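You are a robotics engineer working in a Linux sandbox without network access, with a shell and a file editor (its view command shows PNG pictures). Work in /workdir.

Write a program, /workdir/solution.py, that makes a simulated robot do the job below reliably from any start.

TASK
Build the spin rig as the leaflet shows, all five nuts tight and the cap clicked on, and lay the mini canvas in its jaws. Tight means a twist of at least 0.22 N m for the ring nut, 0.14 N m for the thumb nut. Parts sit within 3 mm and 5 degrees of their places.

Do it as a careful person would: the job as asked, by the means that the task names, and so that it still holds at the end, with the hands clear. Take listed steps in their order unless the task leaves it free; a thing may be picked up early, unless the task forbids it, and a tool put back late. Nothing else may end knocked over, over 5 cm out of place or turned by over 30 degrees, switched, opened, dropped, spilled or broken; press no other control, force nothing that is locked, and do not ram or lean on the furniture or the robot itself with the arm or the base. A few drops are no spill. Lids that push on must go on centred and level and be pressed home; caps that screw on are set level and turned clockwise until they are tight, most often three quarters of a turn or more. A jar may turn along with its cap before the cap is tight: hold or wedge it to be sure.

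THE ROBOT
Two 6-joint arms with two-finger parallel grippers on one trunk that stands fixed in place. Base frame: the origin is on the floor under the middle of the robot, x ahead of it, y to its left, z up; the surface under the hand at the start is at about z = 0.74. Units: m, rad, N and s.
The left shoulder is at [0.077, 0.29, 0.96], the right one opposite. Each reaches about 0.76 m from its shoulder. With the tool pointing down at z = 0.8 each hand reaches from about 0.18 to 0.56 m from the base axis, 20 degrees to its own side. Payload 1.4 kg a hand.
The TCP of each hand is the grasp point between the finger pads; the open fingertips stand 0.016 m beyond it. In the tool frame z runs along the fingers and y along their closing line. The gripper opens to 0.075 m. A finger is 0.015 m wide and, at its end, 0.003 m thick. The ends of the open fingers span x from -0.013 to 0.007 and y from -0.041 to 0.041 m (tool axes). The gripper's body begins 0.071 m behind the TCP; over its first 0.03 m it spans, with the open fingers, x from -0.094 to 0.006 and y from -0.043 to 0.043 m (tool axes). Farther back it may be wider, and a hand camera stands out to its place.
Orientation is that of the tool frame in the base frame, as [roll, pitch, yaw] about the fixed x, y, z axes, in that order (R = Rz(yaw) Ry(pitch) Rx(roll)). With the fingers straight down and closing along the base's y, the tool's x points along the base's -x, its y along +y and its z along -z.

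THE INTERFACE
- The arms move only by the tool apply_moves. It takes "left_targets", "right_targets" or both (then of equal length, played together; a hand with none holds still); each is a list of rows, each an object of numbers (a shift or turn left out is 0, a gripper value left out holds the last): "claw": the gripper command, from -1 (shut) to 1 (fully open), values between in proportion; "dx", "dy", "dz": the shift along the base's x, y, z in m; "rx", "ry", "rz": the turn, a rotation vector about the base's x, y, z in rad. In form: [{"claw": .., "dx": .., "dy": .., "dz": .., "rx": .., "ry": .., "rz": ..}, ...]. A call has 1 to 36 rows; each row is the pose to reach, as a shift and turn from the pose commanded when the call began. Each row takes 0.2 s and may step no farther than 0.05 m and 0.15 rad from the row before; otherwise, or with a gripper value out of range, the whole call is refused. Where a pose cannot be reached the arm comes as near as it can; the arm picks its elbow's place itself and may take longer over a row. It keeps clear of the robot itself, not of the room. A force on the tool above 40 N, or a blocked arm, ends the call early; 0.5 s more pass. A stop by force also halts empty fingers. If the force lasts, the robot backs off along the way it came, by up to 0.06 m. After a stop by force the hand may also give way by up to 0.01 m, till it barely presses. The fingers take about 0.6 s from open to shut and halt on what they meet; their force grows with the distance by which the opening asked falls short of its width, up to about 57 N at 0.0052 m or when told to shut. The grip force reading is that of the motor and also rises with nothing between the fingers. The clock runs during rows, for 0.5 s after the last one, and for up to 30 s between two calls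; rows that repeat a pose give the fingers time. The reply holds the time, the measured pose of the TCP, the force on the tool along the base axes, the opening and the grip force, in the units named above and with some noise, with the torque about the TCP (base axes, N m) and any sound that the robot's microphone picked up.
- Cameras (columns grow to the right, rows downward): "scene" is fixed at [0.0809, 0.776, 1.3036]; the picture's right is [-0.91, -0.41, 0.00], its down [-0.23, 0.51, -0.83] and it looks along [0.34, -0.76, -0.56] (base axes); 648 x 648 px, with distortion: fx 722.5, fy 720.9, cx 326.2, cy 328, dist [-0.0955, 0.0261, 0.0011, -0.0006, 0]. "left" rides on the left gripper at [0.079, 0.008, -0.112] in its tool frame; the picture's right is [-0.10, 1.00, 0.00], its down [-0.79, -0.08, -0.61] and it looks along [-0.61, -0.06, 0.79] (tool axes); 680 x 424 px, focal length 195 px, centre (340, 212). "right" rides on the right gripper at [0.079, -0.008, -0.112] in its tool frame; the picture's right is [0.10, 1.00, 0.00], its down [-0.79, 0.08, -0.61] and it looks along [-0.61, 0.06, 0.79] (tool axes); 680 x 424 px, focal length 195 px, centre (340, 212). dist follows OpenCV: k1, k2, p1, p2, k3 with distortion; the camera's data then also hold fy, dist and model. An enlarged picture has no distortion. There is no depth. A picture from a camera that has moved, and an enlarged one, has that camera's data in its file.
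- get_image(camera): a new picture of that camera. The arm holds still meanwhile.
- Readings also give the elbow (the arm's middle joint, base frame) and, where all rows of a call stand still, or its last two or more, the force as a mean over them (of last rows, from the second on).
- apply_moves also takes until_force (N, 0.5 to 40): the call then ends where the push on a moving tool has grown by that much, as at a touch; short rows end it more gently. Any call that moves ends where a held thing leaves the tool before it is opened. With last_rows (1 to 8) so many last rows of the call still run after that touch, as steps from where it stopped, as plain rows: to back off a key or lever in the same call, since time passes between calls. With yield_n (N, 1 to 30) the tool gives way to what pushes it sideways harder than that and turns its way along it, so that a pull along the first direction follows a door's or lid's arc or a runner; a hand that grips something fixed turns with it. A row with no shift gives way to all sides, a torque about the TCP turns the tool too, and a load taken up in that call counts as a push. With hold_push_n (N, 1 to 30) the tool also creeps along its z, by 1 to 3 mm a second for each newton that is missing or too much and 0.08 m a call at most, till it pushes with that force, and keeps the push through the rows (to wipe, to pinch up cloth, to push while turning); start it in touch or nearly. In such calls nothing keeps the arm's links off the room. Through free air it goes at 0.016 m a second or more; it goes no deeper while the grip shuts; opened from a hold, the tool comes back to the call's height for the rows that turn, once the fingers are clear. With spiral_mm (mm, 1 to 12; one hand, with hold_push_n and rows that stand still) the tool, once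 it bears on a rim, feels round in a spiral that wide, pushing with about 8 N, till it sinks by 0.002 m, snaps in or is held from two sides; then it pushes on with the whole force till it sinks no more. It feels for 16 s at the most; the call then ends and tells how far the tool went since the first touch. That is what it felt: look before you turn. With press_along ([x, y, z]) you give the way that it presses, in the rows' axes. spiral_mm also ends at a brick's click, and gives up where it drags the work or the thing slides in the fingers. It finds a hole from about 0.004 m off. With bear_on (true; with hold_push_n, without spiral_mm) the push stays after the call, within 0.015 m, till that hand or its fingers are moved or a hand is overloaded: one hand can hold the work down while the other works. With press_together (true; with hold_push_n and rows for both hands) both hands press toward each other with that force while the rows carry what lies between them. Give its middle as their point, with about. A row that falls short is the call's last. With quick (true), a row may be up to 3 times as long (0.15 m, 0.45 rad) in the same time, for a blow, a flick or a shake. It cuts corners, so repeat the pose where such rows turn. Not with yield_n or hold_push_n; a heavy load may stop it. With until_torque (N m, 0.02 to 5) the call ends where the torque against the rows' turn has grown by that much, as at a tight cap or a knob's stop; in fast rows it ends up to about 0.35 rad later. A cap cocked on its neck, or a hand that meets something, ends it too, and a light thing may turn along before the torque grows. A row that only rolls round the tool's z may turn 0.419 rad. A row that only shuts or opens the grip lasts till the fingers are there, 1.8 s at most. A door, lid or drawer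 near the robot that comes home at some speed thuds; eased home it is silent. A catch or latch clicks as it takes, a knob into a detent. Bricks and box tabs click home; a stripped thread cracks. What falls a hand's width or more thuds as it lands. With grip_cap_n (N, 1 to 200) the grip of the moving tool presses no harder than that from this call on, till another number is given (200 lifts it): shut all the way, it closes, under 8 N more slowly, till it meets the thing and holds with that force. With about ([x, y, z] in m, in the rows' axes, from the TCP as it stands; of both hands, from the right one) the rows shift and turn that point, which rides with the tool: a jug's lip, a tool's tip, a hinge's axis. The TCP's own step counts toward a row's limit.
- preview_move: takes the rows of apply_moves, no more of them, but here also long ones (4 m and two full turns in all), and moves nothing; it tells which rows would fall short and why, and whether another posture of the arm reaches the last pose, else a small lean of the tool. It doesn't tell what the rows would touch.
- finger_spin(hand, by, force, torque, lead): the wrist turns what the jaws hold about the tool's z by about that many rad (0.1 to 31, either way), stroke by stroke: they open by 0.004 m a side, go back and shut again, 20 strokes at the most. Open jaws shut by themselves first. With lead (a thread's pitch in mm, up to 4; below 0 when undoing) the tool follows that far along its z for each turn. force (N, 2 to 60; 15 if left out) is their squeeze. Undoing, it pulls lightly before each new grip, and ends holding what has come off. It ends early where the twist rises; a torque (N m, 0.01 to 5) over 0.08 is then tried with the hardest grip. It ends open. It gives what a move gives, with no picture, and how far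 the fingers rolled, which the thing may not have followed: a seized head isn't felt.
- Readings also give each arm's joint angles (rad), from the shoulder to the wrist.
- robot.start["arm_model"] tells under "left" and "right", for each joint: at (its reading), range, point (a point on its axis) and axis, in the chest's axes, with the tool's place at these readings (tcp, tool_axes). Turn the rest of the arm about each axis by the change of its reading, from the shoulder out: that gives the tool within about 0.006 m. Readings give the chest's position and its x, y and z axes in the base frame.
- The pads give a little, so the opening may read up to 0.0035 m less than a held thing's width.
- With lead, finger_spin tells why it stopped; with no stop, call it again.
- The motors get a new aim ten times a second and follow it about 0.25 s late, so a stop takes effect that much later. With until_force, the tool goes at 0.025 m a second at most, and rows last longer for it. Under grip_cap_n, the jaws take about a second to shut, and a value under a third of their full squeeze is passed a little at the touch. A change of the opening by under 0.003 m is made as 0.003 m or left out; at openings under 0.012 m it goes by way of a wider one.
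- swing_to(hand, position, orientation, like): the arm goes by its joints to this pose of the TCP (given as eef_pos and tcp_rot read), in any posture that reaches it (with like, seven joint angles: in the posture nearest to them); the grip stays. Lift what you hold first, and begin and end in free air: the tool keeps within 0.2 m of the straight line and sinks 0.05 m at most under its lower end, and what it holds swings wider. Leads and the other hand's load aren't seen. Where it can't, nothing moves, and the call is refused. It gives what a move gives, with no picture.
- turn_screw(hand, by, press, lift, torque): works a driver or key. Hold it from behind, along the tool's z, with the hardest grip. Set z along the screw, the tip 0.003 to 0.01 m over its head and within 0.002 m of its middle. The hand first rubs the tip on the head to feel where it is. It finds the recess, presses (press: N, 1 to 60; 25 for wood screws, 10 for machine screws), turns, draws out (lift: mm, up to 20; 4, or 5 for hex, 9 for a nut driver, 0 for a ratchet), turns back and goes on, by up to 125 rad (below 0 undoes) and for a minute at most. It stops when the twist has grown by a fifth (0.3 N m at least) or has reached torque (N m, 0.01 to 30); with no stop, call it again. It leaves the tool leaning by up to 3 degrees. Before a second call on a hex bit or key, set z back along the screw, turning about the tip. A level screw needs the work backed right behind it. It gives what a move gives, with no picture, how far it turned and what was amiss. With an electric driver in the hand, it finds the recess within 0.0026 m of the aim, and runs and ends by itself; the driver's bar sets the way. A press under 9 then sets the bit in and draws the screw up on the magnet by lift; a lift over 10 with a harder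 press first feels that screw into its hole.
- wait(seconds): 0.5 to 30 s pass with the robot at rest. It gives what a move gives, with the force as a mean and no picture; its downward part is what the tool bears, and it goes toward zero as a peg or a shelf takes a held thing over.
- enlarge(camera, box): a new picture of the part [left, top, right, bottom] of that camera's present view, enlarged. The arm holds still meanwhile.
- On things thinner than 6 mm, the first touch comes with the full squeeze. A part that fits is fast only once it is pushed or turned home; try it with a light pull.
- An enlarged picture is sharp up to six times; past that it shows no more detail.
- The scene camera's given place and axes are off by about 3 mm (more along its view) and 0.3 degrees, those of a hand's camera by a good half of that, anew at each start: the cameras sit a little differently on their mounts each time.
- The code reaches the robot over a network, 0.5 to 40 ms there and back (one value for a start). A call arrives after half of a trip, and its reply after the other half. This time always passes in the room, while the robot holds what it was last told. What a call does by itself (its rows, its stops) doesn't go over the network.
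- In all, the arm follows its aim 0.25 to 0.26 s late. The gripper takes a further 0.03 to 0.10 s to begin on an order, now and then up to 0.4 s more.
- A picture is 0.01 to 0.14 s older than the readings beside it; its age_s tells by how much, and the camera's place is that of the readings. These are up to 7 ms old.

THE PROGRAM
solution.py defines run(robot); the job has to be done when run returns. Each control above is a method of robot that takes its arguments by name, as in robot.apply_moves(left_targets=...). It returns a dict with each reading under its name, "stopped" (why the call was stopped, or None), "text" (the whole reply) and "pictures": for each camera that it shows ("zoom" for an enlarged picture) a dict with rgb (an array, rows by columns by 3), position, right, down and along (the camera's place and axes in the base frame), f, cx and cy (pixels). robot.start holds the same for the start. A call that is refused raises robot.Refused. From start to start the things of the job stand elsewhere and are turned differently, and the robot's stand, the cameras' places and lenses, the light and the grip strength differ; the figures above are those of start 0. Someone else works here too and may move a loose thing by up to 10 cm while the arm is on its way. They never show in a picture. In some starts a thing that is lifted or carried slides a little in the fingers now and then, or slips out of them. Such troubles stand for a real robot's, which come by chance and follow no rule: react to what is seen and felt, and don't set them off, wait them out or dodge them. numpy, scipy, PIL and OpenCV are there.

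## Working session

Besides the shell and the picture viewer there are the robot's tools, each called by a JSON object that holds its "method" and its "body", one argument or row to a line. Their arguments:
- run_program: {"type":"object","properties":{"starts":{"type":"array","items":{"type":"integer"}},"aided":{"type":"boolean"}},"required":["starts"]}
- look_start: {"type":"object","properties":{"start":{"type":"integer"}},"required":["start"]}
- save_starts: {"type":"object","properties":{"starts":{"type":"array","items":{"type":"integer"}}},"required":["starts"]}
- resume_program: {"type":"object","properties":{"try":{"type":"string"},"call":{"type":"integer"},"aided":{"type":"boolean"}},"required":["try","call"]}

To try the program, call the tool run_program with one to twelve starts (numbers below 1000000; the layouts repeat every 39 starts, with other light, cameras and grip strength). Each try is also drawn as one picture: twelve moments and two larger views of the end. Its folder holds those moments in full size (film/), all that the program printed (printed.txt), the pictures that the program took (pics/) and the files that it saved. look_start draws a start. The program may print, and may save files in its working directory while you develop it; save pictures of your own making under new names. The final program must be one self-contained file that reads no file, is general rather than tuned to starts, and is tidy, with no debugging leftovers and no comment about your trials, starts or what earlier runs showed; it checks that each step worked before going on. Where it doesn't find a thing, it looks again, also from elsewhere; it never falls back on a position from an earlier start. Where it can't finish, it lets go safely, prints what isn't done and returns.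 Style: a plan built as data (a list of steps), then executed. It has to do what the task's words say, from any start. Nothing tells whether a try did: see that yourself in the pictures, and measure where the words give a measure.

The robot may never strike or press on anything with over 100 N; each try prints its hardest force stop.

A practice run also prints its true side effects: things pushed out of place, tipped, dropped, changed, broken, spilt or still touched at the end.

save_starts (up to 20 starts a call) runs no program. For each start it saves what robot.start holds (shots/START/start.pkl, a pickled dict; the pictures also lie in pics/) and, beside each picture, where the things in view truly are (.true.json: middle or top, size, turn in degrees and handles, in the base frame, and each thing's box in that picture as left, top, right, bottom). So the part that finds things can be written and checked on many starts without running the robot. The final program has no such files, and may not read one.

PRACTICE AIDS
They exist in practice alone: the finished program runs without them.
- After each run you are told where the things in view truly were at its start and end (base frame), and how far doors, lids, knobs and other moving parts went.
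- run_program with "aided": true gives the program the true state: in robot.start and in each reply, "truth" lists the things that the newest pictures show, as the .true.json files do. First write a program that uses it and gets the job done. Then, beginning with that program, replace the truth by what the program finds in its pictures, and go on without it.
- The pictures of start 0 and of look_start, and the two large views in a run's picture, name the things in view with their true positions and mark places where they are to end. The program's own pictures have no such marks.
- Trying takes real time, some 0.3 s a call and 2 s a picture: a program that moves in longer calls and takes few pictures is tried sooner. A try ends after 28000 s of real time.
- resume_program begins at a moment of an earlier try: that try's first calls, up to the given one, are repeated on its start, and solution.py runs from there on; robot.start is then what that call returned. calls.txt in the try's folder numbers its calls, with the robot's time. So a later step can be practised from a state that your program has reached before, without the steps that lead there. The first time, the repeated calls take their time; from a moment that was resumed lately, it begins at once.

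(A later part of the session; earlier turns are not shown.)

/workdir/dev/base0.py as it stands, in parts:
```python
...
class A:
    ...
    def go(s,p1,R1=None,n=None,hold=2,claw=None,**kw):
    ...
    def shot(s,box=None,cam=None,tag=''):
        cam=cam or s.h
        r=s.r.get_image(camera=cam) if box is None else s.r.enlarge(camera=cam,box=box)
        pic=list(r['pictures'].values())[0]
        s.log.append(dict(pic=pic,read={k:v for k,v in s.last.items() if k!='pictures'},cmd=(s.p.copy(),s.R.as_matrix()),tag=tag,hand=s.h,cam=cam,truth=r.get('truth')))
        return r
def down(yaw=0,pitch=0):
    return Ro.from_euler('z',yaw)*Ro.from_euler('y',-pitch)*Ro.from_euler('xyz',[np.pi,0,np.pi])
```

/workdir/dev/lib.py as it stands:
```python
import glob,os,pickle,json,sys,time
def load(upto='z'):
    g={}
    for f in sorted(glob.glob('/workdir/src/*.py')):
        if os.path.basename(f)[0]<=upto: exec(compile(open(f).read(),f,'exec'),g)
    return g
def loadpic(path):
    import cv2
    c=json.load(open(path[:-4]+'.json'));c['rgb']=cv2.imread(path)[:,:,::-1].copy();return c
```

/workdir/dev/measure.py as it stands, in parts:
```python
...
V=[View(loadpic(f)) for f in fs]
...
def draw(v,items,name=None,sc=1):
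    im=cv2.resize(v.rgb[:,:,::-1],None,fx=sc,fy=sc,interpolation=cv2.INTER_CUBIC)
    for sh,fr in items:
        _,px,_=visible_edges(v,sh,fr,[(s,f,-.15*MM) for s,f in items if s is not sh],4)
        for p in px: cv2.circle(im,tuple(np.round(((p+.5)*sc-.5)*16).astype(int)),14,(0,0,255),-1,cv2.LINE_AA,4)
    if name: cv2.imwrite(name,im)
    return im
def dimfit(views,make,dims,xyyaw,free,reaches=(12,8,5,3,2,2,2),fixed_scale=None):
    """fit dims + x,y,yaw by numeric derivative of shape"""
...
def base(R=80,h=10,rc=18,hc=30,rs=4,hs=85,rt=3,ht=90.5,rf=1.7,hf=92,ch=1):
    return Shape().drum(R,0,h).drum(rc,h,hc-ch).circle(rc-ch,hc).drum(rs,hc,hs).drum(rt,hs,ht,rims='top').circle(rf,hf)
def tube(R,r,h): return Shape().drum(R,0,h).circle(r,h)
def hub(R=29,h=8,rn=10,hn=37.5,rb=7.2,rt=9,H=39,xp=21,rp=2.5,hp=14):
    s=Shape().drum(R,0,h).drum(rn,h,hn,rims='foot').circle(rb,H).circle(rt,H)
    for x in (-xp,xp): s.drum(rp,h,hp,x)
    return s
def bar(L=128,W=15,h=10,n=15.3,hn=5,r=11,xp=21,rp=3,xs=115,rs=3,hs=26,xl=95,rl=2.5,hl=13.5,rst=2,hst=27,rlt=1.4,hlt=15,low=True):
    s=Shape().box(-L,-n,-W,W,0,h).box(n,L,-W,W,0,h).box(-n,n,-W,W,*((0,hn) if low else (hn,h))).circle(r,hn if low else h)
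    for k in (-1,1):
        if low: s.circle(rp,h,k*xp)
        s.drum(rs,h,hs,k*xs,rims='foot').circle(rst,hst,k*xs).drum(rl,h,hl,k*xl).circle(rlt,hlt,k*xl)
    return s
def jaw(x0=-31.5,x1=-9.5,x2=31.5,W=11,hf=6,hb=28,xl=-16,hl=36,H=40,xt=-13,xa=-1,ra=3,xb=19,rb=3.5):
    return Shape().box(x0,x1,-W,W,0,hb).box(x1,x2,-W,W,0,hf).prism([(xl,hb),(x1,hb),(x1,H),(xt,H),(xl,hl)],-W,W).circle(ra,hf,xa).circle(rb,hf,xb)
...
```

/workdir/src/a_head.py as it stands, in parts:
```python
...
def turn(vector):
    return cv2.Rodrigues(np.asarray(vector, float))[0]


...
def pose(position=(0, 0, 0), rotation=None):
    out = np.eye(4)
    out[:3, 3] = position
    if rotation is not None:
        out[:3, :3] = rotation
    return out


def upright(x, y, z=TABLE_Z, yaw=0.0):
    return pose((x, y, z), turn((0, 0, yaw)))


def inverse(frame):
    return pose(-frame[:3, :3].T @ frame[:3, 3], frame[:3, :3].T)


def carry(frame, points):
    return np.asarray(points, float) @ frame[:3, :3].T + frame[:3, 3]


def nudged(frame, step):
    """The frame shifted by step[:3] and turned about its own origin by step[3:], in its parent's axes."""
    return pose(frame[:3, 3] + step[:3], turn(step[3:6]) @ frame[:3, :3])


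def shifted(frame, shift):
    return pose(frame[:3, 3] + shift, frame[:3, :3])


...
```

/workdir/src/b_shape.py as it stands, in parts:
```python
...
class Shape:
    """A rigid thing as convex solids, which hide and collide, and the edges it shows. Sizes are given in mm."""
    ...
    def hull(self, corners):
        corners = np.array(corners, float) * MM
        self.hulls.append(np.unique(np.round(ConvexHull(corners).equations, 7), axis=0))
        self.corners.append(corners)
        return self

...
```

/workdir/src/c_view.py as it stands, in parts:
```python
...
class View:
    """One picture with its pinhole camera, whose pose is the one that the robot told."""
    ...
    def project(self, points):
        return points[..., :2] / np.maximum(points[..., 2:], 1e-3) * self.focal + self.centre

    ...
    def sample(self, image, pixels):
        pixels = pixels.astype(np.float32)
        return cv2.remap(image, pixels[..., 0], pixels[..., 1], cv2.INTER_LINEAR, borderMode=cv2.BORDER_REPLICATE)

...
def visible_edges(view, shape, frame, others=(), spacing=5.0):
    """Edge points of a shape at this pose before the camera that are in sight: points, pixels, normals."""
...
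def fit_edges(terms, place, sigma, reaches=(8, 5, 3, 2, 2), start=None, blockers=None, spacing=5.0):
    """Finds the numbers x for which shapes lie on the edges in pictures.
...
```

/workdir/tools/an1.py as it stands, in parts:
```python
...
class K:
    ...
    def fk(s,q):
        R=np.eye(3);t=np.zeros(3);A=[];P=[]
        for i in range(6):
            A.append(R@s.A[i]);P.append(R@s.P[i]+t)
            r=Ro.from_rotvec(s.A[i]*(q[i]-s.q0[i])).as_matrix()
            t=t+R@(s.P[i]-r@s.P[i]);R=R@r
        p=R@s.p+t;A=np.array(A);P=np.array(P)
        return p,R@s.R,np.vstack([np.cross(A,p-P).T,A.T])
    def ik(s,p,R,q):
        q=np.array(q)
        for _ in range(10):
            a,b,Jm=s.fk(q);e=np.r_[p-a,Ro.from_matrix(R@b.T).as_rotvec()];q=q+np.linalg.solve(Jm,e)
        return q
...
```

View /workdir/out/a.png

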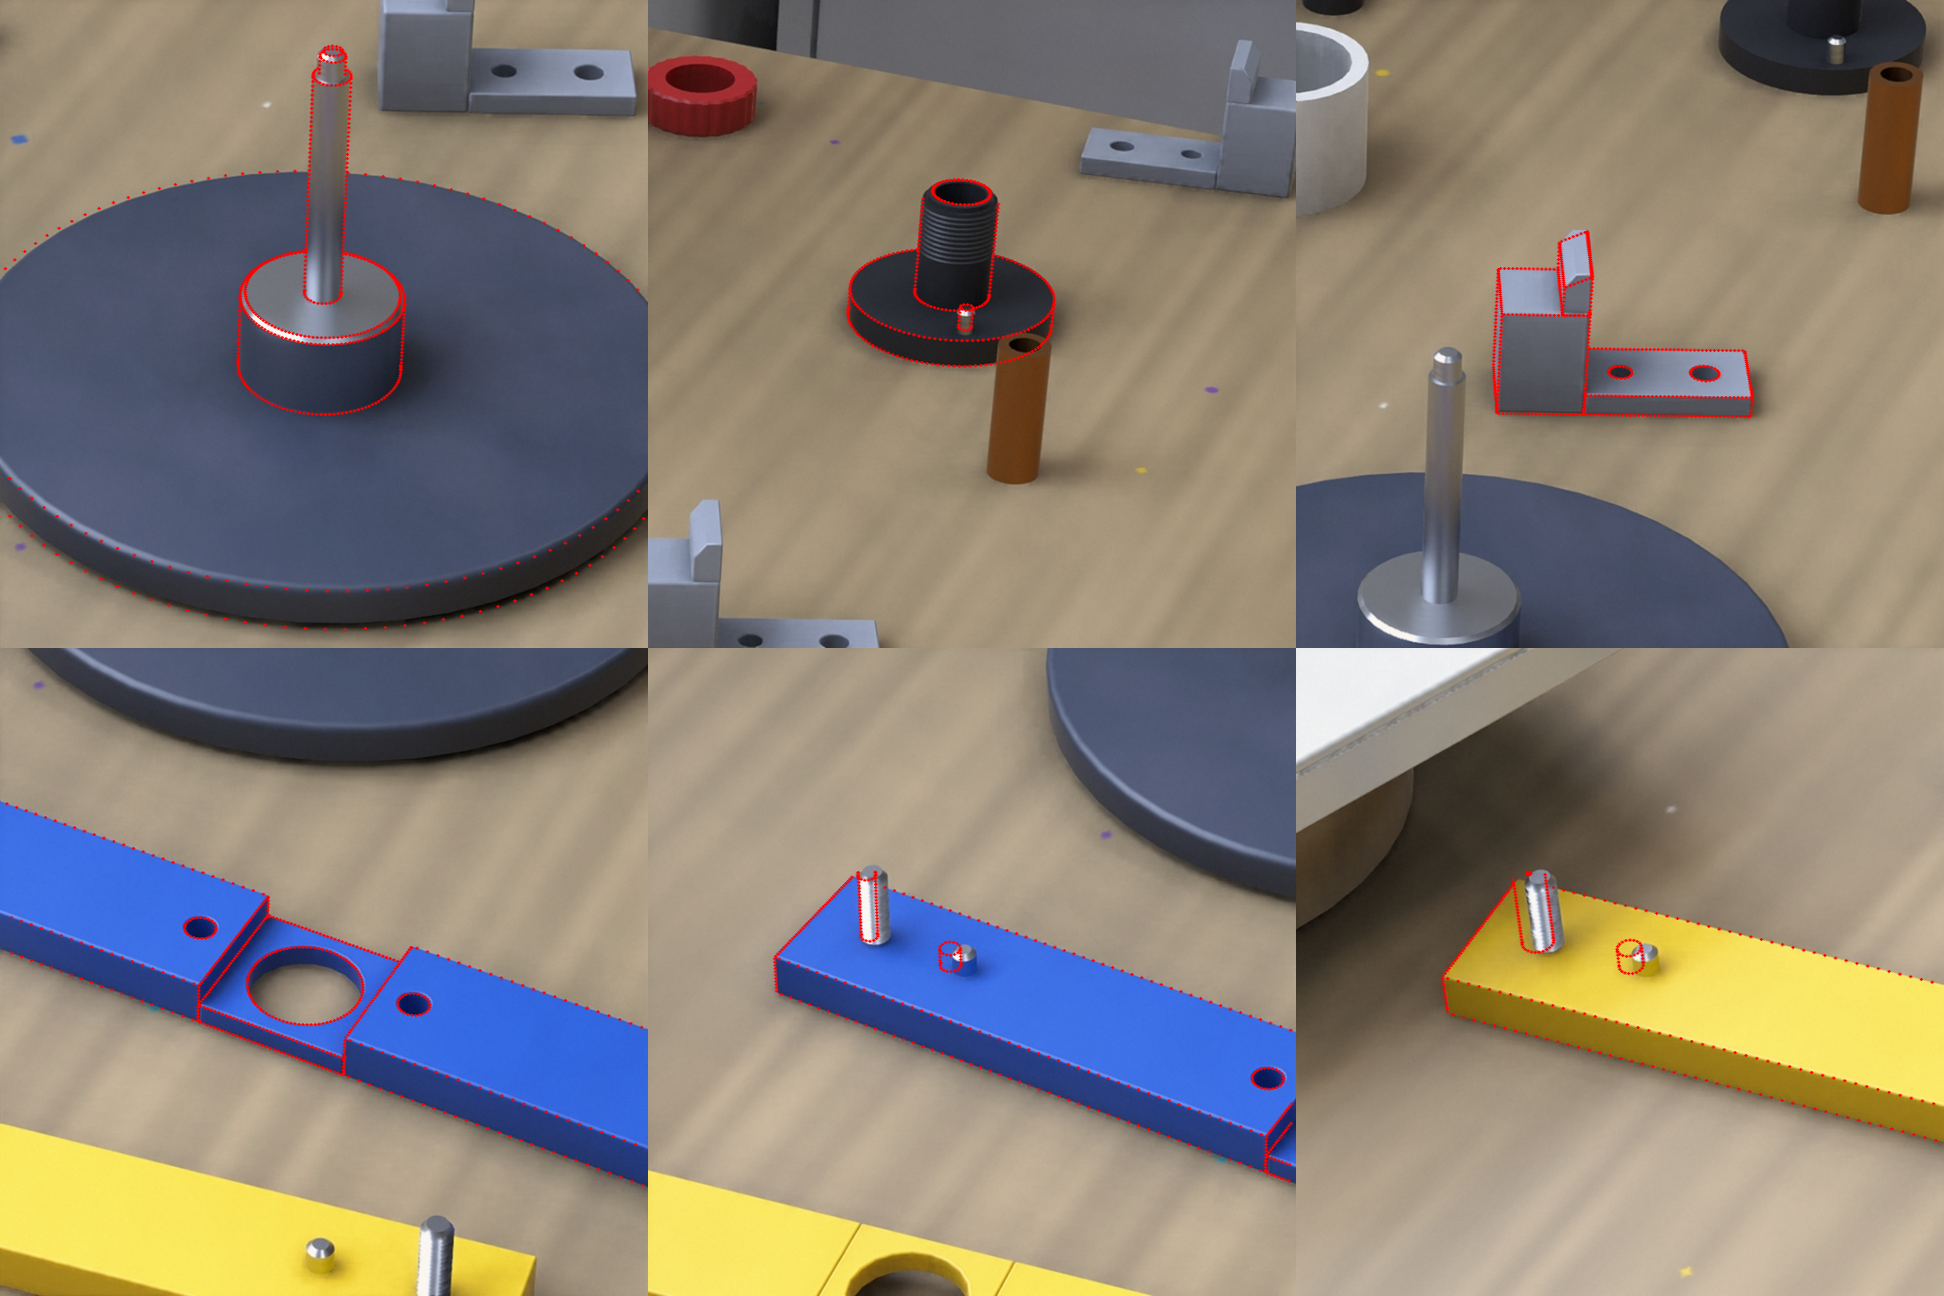

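```bash
cd /workdir; cat > dev/armerr.py <<'EOF'
import sys; sys.path.insert(0,'/workdir/dev')
from measure import *
import measure
sys.path.insert(0,'/workdir/tools')
from an1 import K,J
if 0:
  pass
import inspect
def D(make,**k):
    d={k:v.default for k,v in inspect.signature(make).parameters.items() if v.default is not inspect._empty};d.update(k);return d
d=D(bar,xs=113,xl=91.5,xp=23,hs=25.5,h=9.5,hn=4.5,L=127)
dimfit([V[8],V[7],V[9]],bar,d,(.2963,.1873,-4.3*DEG),[k for k in d if k!='low'],reaches=(4,3,3,2,2,2,2))
d['low']=False
dimfit([V[11],V[10],V[12]],bar,d,(.3557,.268,4.9*DEG),[k for k in d if k!='low'],reaches=(4,3,3,2,2,2,2))
B=dict(xs=114,xl=92,xp=23,r=11.25,n=15.5)
objs=[(base(),.348,.043,0),(tube(23,18.5,34),.475,-.167,0),(tube(7,4.2,38),.322,-.219,0),(hub(rn=10.8,xp=23,rb=7.2),.364,-.298,-64),
 (jaw(),.354,-.099,-158),(jaw(),.198,-.091,-177),(jaw(),.498,-.043,-104),(jaw(),.327,-.42,8),(bar(**B),.298,.187,-5),(bar(low=False,**B),.357,.268,5),(tube(18,11,12),.478,-.4,0)]
objs=[(s,upright(x,y,TABLE_Z,a*DEG)) for s,x,y,a in objs]
log=pickle.load(open('runs/005_start0/log.pkl','rb'))
st=pickle.load(open('shots/0/start.pkl','rb'));k=K(st['arm_model']['right'])
grip=Shape().hull([(x,y,z) for x in(-94,7) for y in(-45,45) for z in(-250,-60)]).hull([(x,y,16) for x in(-13,5) for y in(36,42)]+[(x,y,-70) for x in(-94,7) for y in(36,60)]).hull([(x,-y,16) for x in(-13,5) for y in(36,42)]+[(x,-y,-70) for x in(-94,7) for y in(36,60)])
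def toolpose(r,h): return pose(r[h+'_eef_pos'],Rotation.from_euler('xyz',r[h+'_tcp_rot']).as_matrix())
mount=inverse(toolpose(st,'right'))@View(st['pictures']['right']).told
print(mount*1000)
def coarse_cam(v,objs,T):
    P=[];W=[]
    for s,F in objs:
        pts,px,n=visible_edges(v,s,inverse(T)@F,[(grip,inverse(mount),0)],8)
        P.append(carry(inverse(T)@F,pts));W.append(n)
    P=np.vstack(P);W=np.vstack(W);best=[]
    t=cv2.GaussianBlur(v.tone,(0,0),1.5);old=v.tone;v.tone=t
    piv=inverse(mount)[:3,3]
    for a in itertools.product(np.arange(-7,7.1,1)*DEG,repeat=3):
        px=v.project((P-piv)@turn(a).T+piv)[:,None]
        s=np.linalg.norm(v.sample(t,px+W[:,None])-v.sample(t,px-W[:,None]),axis=-1);best.append((np.mean(s/(s+12)),a))
    v.tone=old
    a=max(best)[1];return T@pose(piv)@pose((0,0,0),turn(a).T)@pose(-piv)
res=[];ims=[]
for i in [0]+list(range(1,28,2)):
    v=View(log[i]['pic']);T=coarse_cam(v,objs,v.told)
    f=fit_edges([(v,s) for s,_ in objs],lambda x:[inverse(nudged(T,x))@F for _,F in objs],[.02]*3+[.1]*3,reaches=(10,8,6,5,4,3,2,2),blockers={v:[(grip,inverse(mount),0)]},spacing=3)
    T=nudged(T,f.x);true=T@inverse(mount);read=v.told@inverse(mount)
    g=gap(true,read);q0=np.array(log[i]['read']['right_joint angles'])[J];q=k.ik(read[:3,3],read[:3,:3],q0);qt=k.ik(true[:3,3],true[:3,:3],q0)
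    print(i,np.round(q,2),'dp',g[:3]*1000,'dr',g[3:]/DEG,'dq',np.round((qt-q)*1000,1),'sup %.2f'%(f.support@f.counts/f.counts.sum()))
    ims.append(draw(v,[(s,inverse(T)@F) for s,F in objs]))
cv2.imwrite('out/a.png',np.vstack([np.hstack([ims[1],ims[3]]),np.hstack([ims[8],ims[10]])]))
EOF
time python3 dev/armerr.py
```

```text
bar [296.2 187.3  -4.3] {'L': 126.88, 'W': 14.96, 'h': 9.24, 'n': 15.56, 'hn': 4.22, 'r': 11.16, 'xp': 22.86, 'rp': 3.06, 'xs': 112.28, 'rs': 2.87, 'hs': 25.5, 'xl': 91.41, 'rl': 2.48, 'hl': 13.46, 'rst': 1.96, 'hst': 26.47, 'rlt': 1.46, 'hlt': 14.57, 'low': 1.0}
bar [355.7 268.    4.9] {'L': 126.98, 'W': 14.92, 'h': 9.26, 'n': 15.29, 'hn': 5.02, 'r': 11.13, 'xp': 23.0, 'rp': 3.0, 'xs': 112.23, 'rs': 2.92, 'hs': 25.5, 'xl': 91.38, 'rl': 2.44, 'hl': 13.4, 'rst': 1.98, 'hst': 26.47, 'rlt': 1.47, 'hlt': 14.58, 'low': 0.0}
[[  97.083  -787.212  -608.9928   79.103 ]
 [ 995.276    77.2899   58.7541   -7.665 ]
 [   0.8171 -611.8199  790.9967 -112.8974]
 [   0.        0.        0.     1000.    ]]
0 [0.55 0.28 1.48 1.38 1.56 0.53] dp [-2.4857  0.5713 -1.0992] dr [2.3229 0.6304 3.3487] dq [ -7.9 -12.   22.2 -19.8 -40.7 -66.2] sup 0.88
1 [0.56 0.69 0.92 1.51 1.56 0.56] dp [-0.7454 -0.9426 -1.891 ] dr [2.2334 0.5928 3.2497] dq [-11.4 -16.4  37.7 -31.2 -40.6 -66.9] sup 0.88
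3 [0.76 0.7  1.15 1.27 1.56 0.27] dp [-0.43   -1.7188 -3.0487] dr [1.9155 1.3007 3.2041] dq [-12.4  -8.8  28.4 -23.9 -41.7 -67.2] sup 0.89
5 [0.84 0.87 1.05 1.22 1.56 0.16] dp [-0.1911 -2.4299 -4.6175] dr [1.7128 1.6125 3.1979] dq [-12.4  -7.4  32.8 -26.9 -40.8 -68.3] sup 0.92
7 [0.77 0.8  1.21 1.15 1.57 1.05] dp [-4.2243 -1.2956 -3.2613] dr [1.7694 1.3495 3.5359] dq [ -6.   -5.8  29.5 -26.6 -37.1 -68.5] sup 0.90
9 [ 0.92  0.86  1.12  1.2   1.56 -0.76] dp [ 2.149  -0.0104 -6.8709] dr [1.5733 1.864  2.9571] dq [-14.7   2.9  17.4 -20.5 -40.1 -67.9] sup 0.89
11 [0.58 0.53 1.65 0.98 1.57 0.06] dp [-0.8722 -0.2421 -2.8359] dr [2.3472 1.1156 3.4563] dq [-11.1  -2.5  15.9 -17.5 -43.4 -72.4] sup 0.89
13 [0.11 0.34 1.93 0.89 1.57 0.1 ] dp [-0.2704 -0.7962 -1.6329] dr [ 2.7901 -0.3367  3.2384] dq [-18.4  -6.1  14.7 -17.9 -46.9 -75.5] sup 0.85
15 [-0.    0.23  2.07  0.86  1.58  1.18] dp [-2.7908  2.5196  0.7882] dr [ 2.9506 -0.6299  3.577 ] dq [-15.8  -6.3  13.6 -16.  -50.7 -78.8] sup 0.88
17 [ 0.25  0.27  2.02  0.87  1.57 -0.93] dp [ 2.0937  1.3731 -3.204 ] dr [2.7339 0.1195 3.0401] dq [-17.6  -2.7   9.9 -15.1 -45.6 -71.5] sup 0.86
19 [-0.02  0.75  1.33  1.04  1.57 -0.04] dp [-0.2209 -0.6817 -1.1131] dr [ 2.5396 -1.0867  3.5647] dq [-13.  -17.2  31.7 -30.6 -46.8 -74. ] sup 0.85
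21 [-0.05  0.08  2.34  0.73  1.57 -0.04] dp [ 0.6155  1.1013 -1.4444] dr [ 2.8301 -0.8154  3.4395] dq [-18.3  -5.2  10.2 -14.8 -49.7 -78.6] sup 0.85
23 [-0.04  0.19  1.72  1.21  1.57 -0.04] dp [ 0.4205 -1.3127 -1.5979] dr [ 2.6975 -0.914   3.2143] dq [-21.9  -9.7  15.9 -18.2 -49.5 -76.9] sup 0.87
25 [0.22 0.33 1.7  0.63 1.66 0.18] dp [-5.6343 -2.1883 -1.2484] dr [ 0.4028 -1.5061  4.2165] dq [-10.9 -45.2  74.2 -61.6 -41.4 -73.9] sup 0.85
27 [-0.04  0.23  1.71  1.2   1.58 -0.04] dp [ 0.6283  0.0578 -1.8989] dr [ 2.7147 -0.8858  3.3944] dq [-16.6  -8.5  15.9 -19.  -49.1 -75.2] sup 0.87
real	0m10.071s
user	0m9.866s
sys	0m0.187s
```

View /workdir/out/a.png

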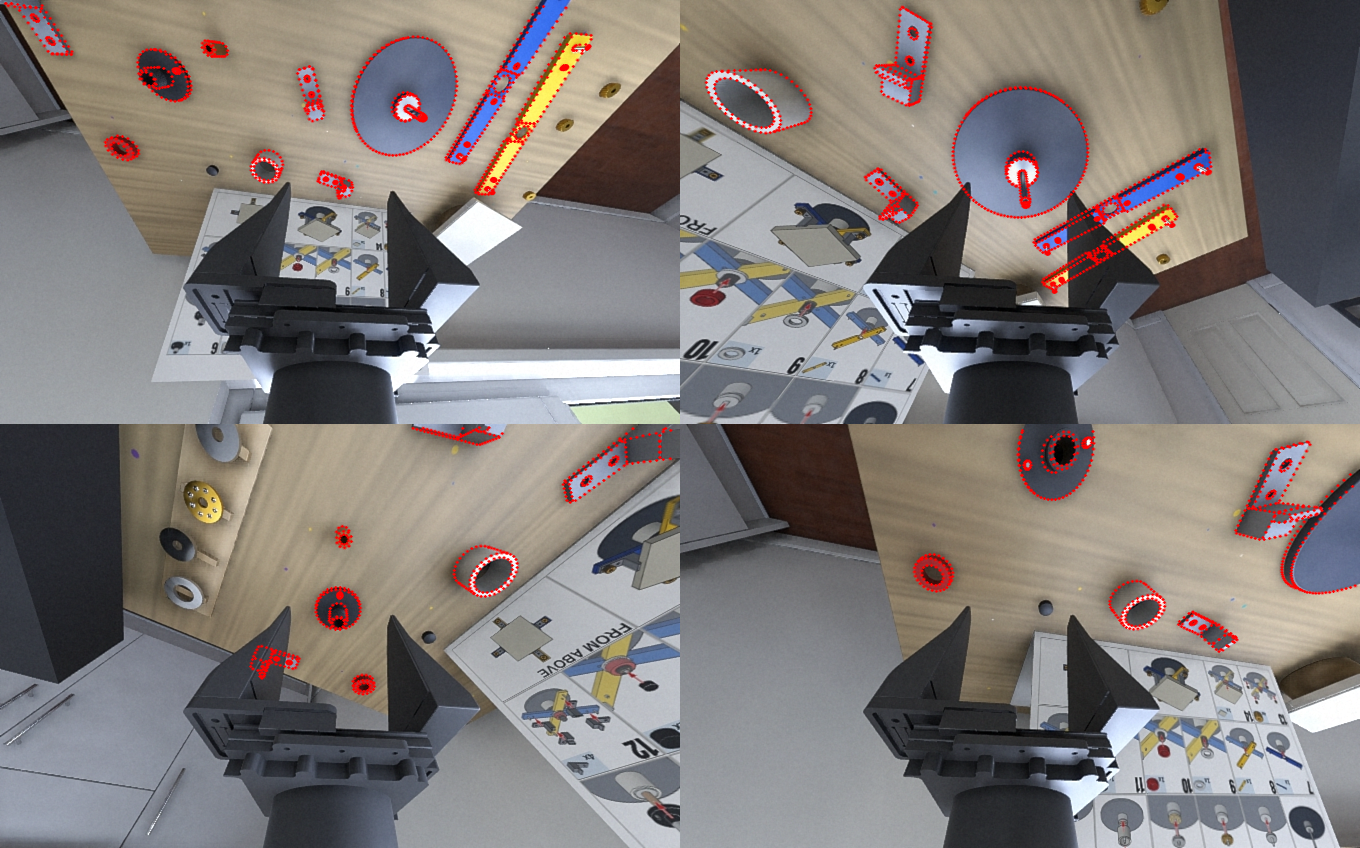

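```bash
cd /workdir; cat >> dev/armerr.py <<'EOF'
pickle.dump(res,open('out/armerr0.pkl','wb'))
EOF
sed -i 's/^    ims.append(draw(v,\[(s,inverse(T)@F) for s,F in objs\]))/&;res.append((q,read,true,f.spread))/' dev/armerr.py; python3 dev/armerr.py >/dev/null
cat > dev/armfit.py <<'EOF'
import sys; sys.path.insert(0,'/workdir/dev');sys.path.insert(0,'/workdir/tools')
from lib import *
globals().update(load('c'))
from an1 import K,J
from scipy.optimize import least_squares
np.set_printoptions(suppress=True,linewidth=200,precision=2)
st=pickle.load(open('shots/0/start.pkl','rb'));k=K(st['arm_model']['right'])
res=pickle.load(open('out/armerr0.pkl','rb'))
def frames(q):
    out=[];R=np.eye(3);t=np.zeros(3)
    for i in range(6):
        r=turn(k.A[i]*(q[i]-k.q0[i]));t=t+R@(k.P[i]-r@k.P[i]);R=R@r;out.append(pose(t,R))
    return out
def torque(q):
    F=frames(q);P=[carry(F[i],k.P[i]) for i in range(6)];A=[F[i][:3,:3]@k.A[i] for i in range(6)];tcp=carry(F[5],k.p)
    ms=[(1,1.2,(P[1]+P[2])/2),(2,1.0,(P[2]+P[3])/2),(3,.45,(P[3]+P[4])/2),(4,.4,P[5]),(5,.7,(P[5]*2+tcp)/3)]
    return np.array([sum(A[j]@np.cross(c-P[j],[0,0,-9.81*m]) for l,m,c in ms if l>=j) for j in range(6)])
def run(use):
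    sig=np.r_[[.06]*6,np.array([0,.01,.01,.02,.02,0])*use[0]+1e-9,[.01*use[1]+1e-9]*3,[.003*use[2]+1e-9]*3,[.004]*3]
    def model(x,q):
        T=frames(q+x[:6]+x[6:12]*torque(q))[5]@pose(k.p,k.R)
        return shifted(T,x[12:15])@pose(x[15:18],turn(x[18:21]))
    f=lambda x:np.r_[np.concatenate([gap(t,model(x*sig,q))/np.r_[[.0005]*3,[.002]*3] for q,r,t,s in res]),x]
    x=least_squares(f,np.zeros(21)).x*sig
    E=np.array([gap(t,model(x,q)) for q,r,t,s in res])*1000
    print(use,x*1000,'\n rms',np.sqrt((E**2).mean(0)));return E
run((0,0,1));run((1,0,1));run((0,1,1));run((0,0,5));run((1,0,5));E=run((1,1,1));print(E)
print(np.array([torque(q) for q,*_ in res])[::3]);print(np.array([s for *_,s in res])[::3]*1000)
EOF
python3 dev/armfit.py
```

```text
(0, 0, 1) [-10.2    6.95  12.97 -23.92 -43.61 -68.29  -0.     0.     0.     0.     0.     0.    -0.    -0.     0.     1.97  -1.3   -3.35  -1.09  -5.39  -0.2 ] 
 rms [1.31 0.85 1.24 5.4  6.65 3.12]
(1, 0, 1) [-10.1   -9.47   3.59 -26.7  -43.36 -68.19  -0.     1.31   3.39 -13.75 -16.96  -0.    -0.     0.    -0.     1.11  -1.26  -3.37  -1.12  -4.45  -0.2 ] 
 rms [1.43 0.72 1.08 4.29 5.35 3.17]
(0, 1, 1) [ -9.44   9.03   3.2  -17.71 -44.49 -67.44  -0.    -0.    -0.    -0.    -0.     0.    -1.39  -1.51  -7.08   1.44  -0.59  -8.8   -0.21  -4.24  -0.25] 
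 rms [0.63 0.79 1.21 5.44 6.51 3.12]
(0, 0, 5) [-10.16   7.12  13.23 -24.38 -43.61 -68.15   0.     0.     0.    -0.    -0.    -0.     0.    -0.    -0.     1.99  -1.32  -3.48  -1.08  -5.38  -0.3 ] 
 rms [1.31 0.86 1.23 5.4  6.65 3.12]
(1, 0, 5) [-10.05  -9.07   3.5  -27.32 -43.38 -68.04   0.     1.29   3.49 -14.1  -16.5    0.    -0.    -0.    -0.     1.13  -1.28  -3.54  -1.1   -4.41  -0.3 ] 
 rms [1.42 0.72 1.09 4.29 5.31 3.16]
(1, 1, 1) [ -8.45 -14.22  16.21 -10.64 -44.38 -66.57   0.     1.72  -2.2  -22.18 -26.35  -0.    -0.36  -1.11 -16.99   0.68  -0.64 -16.29   0.04  -4.44  -0.25] 
 rms [0.64 0.7  0.94 4.14 3.54 3.16]
[[ -0.77   1.03  -0.47  -3.58  -0.27   0.12]
 [  0.55   0.14   0.5   -1.2   -4.17  -2.72]
 [  0.21  -0.15   0.01  -3.73   0.18  -3.35]
 [  0.07  -0.7   -0.61  -4.55  -0.79  -2.24]
 [ -1.    -0.1   -1.27  -4.48  -3.86   4.42]
 [  0.66  -0.86  -1.28  -5.29  -3.14  -4.89]
 [ -0.25   0.79  -0.4   -2.27   1.61   3.16]
 [  0.52  -0.41  -0.03   2.56   0.27  -1.09]
 [ -0.18  -0.16   0.12   8.07   0.57   4.68]
 [ -0.15   0.39  -0.18  -0.56   1.06  -4.38]
 [  0.31   0.76   2.68   1.59 -10.32   2.92]
 [  0.88   0.85  -0.13   5.21   2.59   2.11]
 [  0.24  -0.86  -0.02   4.63   0.35  -3.04]
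 [ -1.5   -1.26   1.25  -3.56  -5.22   2.82]
 [  0.41   0.54  -0.22   4.38   0.09   0.48]]
[[ 0.    7.32  5.07 -0.    0.06 -0.  ]
 [ 0.   11.26  5.03 -0.02  0.02 -0.  ]
 [ 0.    8.82  4.67 -0.05  0.01 -0.  ]
 [ 0.    6.68  4.49 -0.01 -0.08 -0.  ]
 [ 0.    6.63  5.06  0.01 -0.01  0.  ]]
[[0.92 0.51 0.39 1.01 2.59 0.67]
 [0.51 0.46 0.31 1.64 2.32 0.71]
 [0.4  0.24 0.2  0.76 1.76 0.54]
 [0.74 0.61 0.45 2.45 3.14 1.17]
 [0.74 0.38 0.46 0.98 2.17 0.7 ]]
```

```bash
cd /workdir
cat > solution.py <<'EOF'
import sys; sys.path.insert(0,'/workdir/dev')
from base0 import *
np.set_printoptions(suppress=True,linewidth=200,precision=1)
def run(robot):
    L,R=A(robot,'left'),A(robot,'right')
    L.go([0.28,0.42,0.98])
    R.go([.36,0.03,.875],down(0.6),hold=4)
    k=R.k
    def rq(r): return k.ik(np.array(r['right_eef_pos']),Ro.from_euler('xyz',r['right_tcp_rot']).as_matrix(),np.array(r['right_joint angles'])[J])
    q=rq(R.last);qc=k.ik(R.p,R.R.as_matrix(),q)
    out=[]
    def cmd(qn,hold=1,tag='',**kw):
        nonlocal q,qc
        p,M,_=k.fk(qn);r=R.go(p,Ro.from_matrix(M),hold=hold,**kw);q1=rq(r)
        out.append((tag,q.copy(),qc.copy(),qn.copy(),q1,r['right_ft_force'],r['right_torque'],r['time_s']));q,qc=q1,qn.copy()
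    rng=np.random.default_rng(0)
    d=np.array([6,23,18,14,9,12])*1e-3
    for i in range(36):
        dl=rng.choice([-1,1],6)*rng.choice([1,2,4,8,16],6)*1e-3
        cmd(q+dl+np.sign(dl)*d,hold=1,tag='step')
        if i%3==0: cmd(qc,hold=1,tag='rest')
        if i<14: R.shot([283,140,397,211],tag='play')
    R.go([.36,0.13,.85],down(0.6));
    def pr(t,r): print(t,r['stopped'],r['time_s'],np.array(r['right_eef_pos'])*1000,r['right_ft_force'],[l for l in r['text'].split('\n') if not l.startswith(('left','right_','chest','time','right joints'))])
    R.go([.42,-0.19,.87],down(0.));r=R.go([.42,-0.19,.78],down(0.));pr('above',r)
    r=R.go([.42,-0.19,.73],n=10,hold=0,until_force=6);pr('touch',r)
    for i in range(2): pr('zero',robot.apply_moves(right_targets=[dict(dz=0)]*3))
    pr('up30',robot.apply_moves(right_targets=[dict(dz=0.03)]*4))
    pr('up30',robot.apply_moves(right_targets=[dict(dz=0.03)]*4))
    pr('down30',robot.apply_moves(right_targets=[dict(dz=-0.03)]*4))
    pr('push',robot.apply_moves(right_targets=[dict(dz=0)]*20,hold_push_n=5))
    pr('zero',robot.apply_moves(right_targets=[dict(dz=0)]*3))
    pr('up30',robot.apply_moves(right_targets=[dict(dz=0.03)]*4))
    pr('up30',robot.apply_moves(right_targets=[dict(dz=0.03)]*4))
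    R.p=np.array([.36,-0.05,.9]);R.R=down(0.4)
    pr('swing',robot.swing_to(hand='right',position=list(R.p),orientation=list(R.R.as_euler('xyz'))))
    for yaw,claw in ((-0.4,1),(1.15,1),(1.15,-1)):
        R.go([.36,-0.0,.9],down(yaw),claw=claw,hold=6)
        R.shot([260,100,460,300],cam='scene');R.shot();R.shot([255,160,425,266])
    pickle.dump((out,R.log),open('log.pkl','wb'))
EOF
```

```text
(no output)
```

{"method": "run_program", "body": {
  "starts": [0]
}}

```text
start 0: the program ran to its end; ended at 82 s after 90 calls; force stops 0; side effects: none; picture: runs/006_start0/film.png
truly, at the start (base frame, m): round rig base middle [0.348, 0.043, 0.786], turned -86.0 degrees; bearing washer middle [0.2, -0.21, 0.754], turned 88.0 degrees; bearing washer middle [0.182, -0.314, 0.754], turned 91.0 degrees; ball cage middle [0.198, -0.262, 0.755], turned 88.0 degrees; splash sleeve middle [0.475, -0.167, 0.757], turned -113.0 degrees; bronze bush middle [0.322, -0.219, 0.759], turned -28.0 degrees; rig hub middle [0.364, -0.298, 0.76], turned -64.0 degrees; lower cross bar middle [0.298, 0.187, 0.753], turned -5.0 degrees; upper cross bar middle [0.357, 0.268, 0.753], turned 5.0 degrees; wide clamp washer middle [0.194, -0.368, 0.754], turned 88.0 degrees; canvas jaw middle [0.354, -0.099, 0.76], turned -158.0 degrees; canvas jaw middle [0.198, -0.091, 0.76], turned -177.0 degrees; canvas jaw middle [0.498, -0.043, 0.76], turned -104.0 degrees; canvas jaw middle [0.327, -0.42, 0.76], turned 8.0 degrees; mini canvas middle [0.57, 0.267, 0.795], turned -110.0 degrees; ring nut middle [0.478, -0.4, 0.746], turned 48.0 degrees
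truly, at the end (base frame, m): round rig base middle [0.348, 0.043, 0.786], turned -86.0 degrees; bearing washer middle [0.2, -0.21, 0.754], turned 88.0 degrees; bearing washer middle [0.182, -0.314, 0.754], turned 91.0 degrees; ball cage middle [0.198, -0.262, 0.755], turned 88.0 degrees; splash sleeve middle [0.475, -0.167, 0.757], turned -113.0 degrees; bronze bush middle [0.322, -0.219, 0.759], turned -28.0 degrees; rig hub middle [0.364, -0.298, 0.76], turned -64.0 degrees; lower cross bar middle [0.298, 0.187, 0.753], turned -5.0 degrees; upper cross bar middle [0.357, 0.268, 0.753], turned 5.0 degrees; wide clamp washer middle [0.194, -0.368, 0.754], turned 88.0 degrees; canvas jaw middle [0.354, -0.099, 0.76], turned -158.0 degrees; canvas jaw middle [0.198, -0.091, 0.76], turned -177.0 degrees; canvas jaw middle [0.498, -0.043, 0.76], turned -104.0 degrees; canvas jaw middle [0.327, -0.42, 0.76], turned 8.0 degrees; mini canvas middle [0.57, 0.267, 0.795], turned -110.0 degrees; ring nut middle [0.478, -0.4, 0.746], turned 48.0 degrees
[0.4 0.1 0.8] None ['right hand out of reach, approached as far as the arm can: row 2 (row 2: joint 4 at its end (1 is at the shoulder); short by 0.017 m and 0.017 rad)']
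above None 55.0 [ 402.  -273.2  771.6] [-1.4, -0.1, 0.9] []
[ 0.4 -0.2  0.7] stopped in row 8 (right hand): the force on the tool changed by as much as was asked; the commanded pose now lies on the row's line, as far along as the tool got ["stopped in row 8 (right hand): the force on the tool changed by as much as was asked; the commanded pose now lies on the row's line, as far along as the tool got"]
touch stopped in row 8 (right hand): the force on the tool changed by as much as was asked; the commanded pose now lies on the row's line, as far along as the tool got 57.0 [ 404.7 -273.   757.3] [0.4, 0.0, 2.0] ["stopped in row 8 (right hand): the force on the tool changed by as much as was asked; the commanded pose now lies on the row's line, as far along as the tool got"]
zero None 58.1 [ 404.6 -273.   757.3] [0.4, 0.4, 2.5] []
zero None 59.2 [ 404.6 -273.   757.3] [-0.4, 0.3, 1.6] []
up30 None 60.5 [ 401.5 -273.4  776.8] [0.3, -0.3, -2.5] []
up30 None 61.9 [ 402.8 -272.9  810.3] [-0.7, 0.2, -2.4] []
down30 None 63.2 [ 409.4 -272.4  795.9] [-0.8, -1.0, 2.2] []
push None 67.7 [ 406.7 -273.5  756.2] [-0.2, -0.6, 8.0] []
zero None 68.8 [ 406.7 -273.5  756.2] [0.4, 0.1, 7.4] []
up30 None 70.1 [ 399.9 -274.7  759.6] [3.2, 0.8, -2.7] []
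up30 None 71.5 [ 395.5 -274.8  788.7] [0.1, 0.5, -1.8] []
swing None 72.6 [360.3 -40.2 893.1] [-2.0, 1.8, -2.2] []
```

```bash
cd /workdir; cat > dev/an2.py <<'EOF'
import sys; sys.path.insert(0,'/workdir/dev');sys.path.insert(0,'/workdir/tools')
from lib import *
globals().update(load('c'))
from an1 import K,J
np.set_printoptions(suppress=True,linewidth=200,precision=1)
st=pickle.load(open('shots/0/start.pkl','rb'));k=K(st['arm_model']['right'])
out,log=pickle.load(open('runs/006_start0/log.pkl','rb'))
d=np.array([6,23,18,14,9,12])*1e-3
S=[o for o in out if o[0]=='step']
import collections
for j in range(6):
    T=collections.defaultdict(list)
    for t,q,qc,qn,q1,F,M,ts in S:
        e=qn[j]-q[j];dl=round((e-np.sign(e)*d[j])*1000);T[dl].append('%.0f'%((q1[j]-q[j])*1000))
    print('j',j+1,' '.join(f"{a}:[{' '.join(b)}]" for a,b in sorted(T.items())))
print('rest creep',np.array([(o[4]-o[1])*1000 for o in out if o[0]=='rest']).T)
tau=np.array([k.fk(o[4])[2].T@np.r_[o[5],o[6]] for o in out]);E=np.array([o[3]-o[4] for o in out])
for j in range(6):
    a,b=np.polyfit(tau[:,j],E[:,j]*1000,1);print(j,'mrad/Nm %.1f off %.1f res %.1f tau sd %.2f'%(a,b,np.std(E[:,j]*1000-a*tau[:,j]-b),tau[:,j].std()))
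ims=[cv2.resize(l['pic']['rgb'][:,:,::-1],(648,648)) if l['cam']=='scene' else l['pic']['rgb'][:,:,::-1] for l in log]
cv2.imwrite('out/a.png',np.hstack([ims[14],ims[17],ims[20]]))
cv2.imwrite('out/b.png',np.vstack([np.hstack([ims[0],ims[16]]),np.hstack([ims[19],ims[22]])]))
EOF
python3 dev/an2.py
```

```text
j 1 -16:[-18 -13 -21] -8:[-5 -6] -4:[-5 -5] -2:[-6 -6 -5 -4] -1:[-0 -5 -4] 1:[3 7 4 4 3 2] 2:[5 3] 4:[2 6 5 6 6 5 8 5 4] 8:[11 8 11 8] 16:[18]
j 2 -16:[-6 -14 -13] -8:[-10 -1 -2] -4:[-1 -3 3 -3] -2:[-4 1 -2] -1:[-3 0 -3] 1:[-4 2 4 4 -0 3] 2:[10] 4:[8 12 16 11 2] 8:[13 9] 16:[9 8 20 15 20 15]
j 3 -16:[-19 -31 -34] -8:[-5 -20 -27 -1 -25] -4:[-15 -12 -29 -5 -16 -1] -1:[0 -9] 1:[23 11 24 3 4] 2:[22 30 12 27 10 2] 4:[23 6 7] 8:[20 32 6] 16:[22 33 10]
j 4 -16:[-25 -20 -18] -8:[-21 -24 -5] -4:[-10 -4 -6] -2:[-7 -14 -9 0 -8 -9] -1:[-5 -2] 1:[4 15] 2:[14 15] 4:[3 1 10 -1 10] 8:[8 13 16 12] 16:[15 13 10 18 29 26]
j 5 -16:[-14 -17 -12 -12 -14 -10] -8:[-4 -6] -4:[-3 -3] -2:[-3 -0 -4 -4] -1:[-2] 1:[3 2 2 3] 2:[4 3 6 5] 4:[5 3 6 3] 8:[6 5 8 6 7] 16:[15 16 13 13]
j 6 -16:[-18 -13 -13 -18 -17 -14] -8:[-1 -8 -7 -7 -7] -4:[-7] -2:[-3 -2] -1:[-1 -3 -5 -1] 1:[0 5 3 4 3] 2:[9 5 10] 4:[3 7 6] 8:[13 10 5 12 10 11] 16:[17]
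rest creep [[ 0.3  0.6 -0.3 -0.1  0.3 -0.3  0.2  0.1 -0.  -0.3  0.5  0.7]
 [-0.7 -1.2 -0.9  1.5  0.4 -0.9 -0.3  0.4  0.1  0.3  2.9  0.5]
 [ 1.4  0.6  3.1 -2.3 -1.4  2.   0.6 -0.7 -0.1 -0.4 -3.2  0.3]
 [-2.6 -4.3 -1.3 -0.2  2.9 -0.2 -0.3  0.3  0.   2.2  3.   0.6]
 [ 0.4  1.  -0.3  0.2 -0.1 -0.1 -0.  -0.   0.3  0.4  3.5  2. ]
 [ 0.3  0.6  1.7 -0.1 -1.7 -0.4  0.2  0.1 -2.   1.6  0.4 -1.3]]
0 mrad/Nm -8.8 off -0.4 res 4.0 tau sd 0.27
1 mrad/Nm -2.6 off -0.5 res 23.2 tau sd 0.88
2 mrad/Nm -1.9 off -1.0 res 12.4 tau sd 1.63
3 mrad/Nm -2.2 off 1.5 res 10.7 tau sd 1.44
4 mrad/Nm -7.0 off 0.7 res 9.6 tau sd 0.09
5 mrad/Nm -93.2 off -2.5 res 7.0 tau sd 0.09
```

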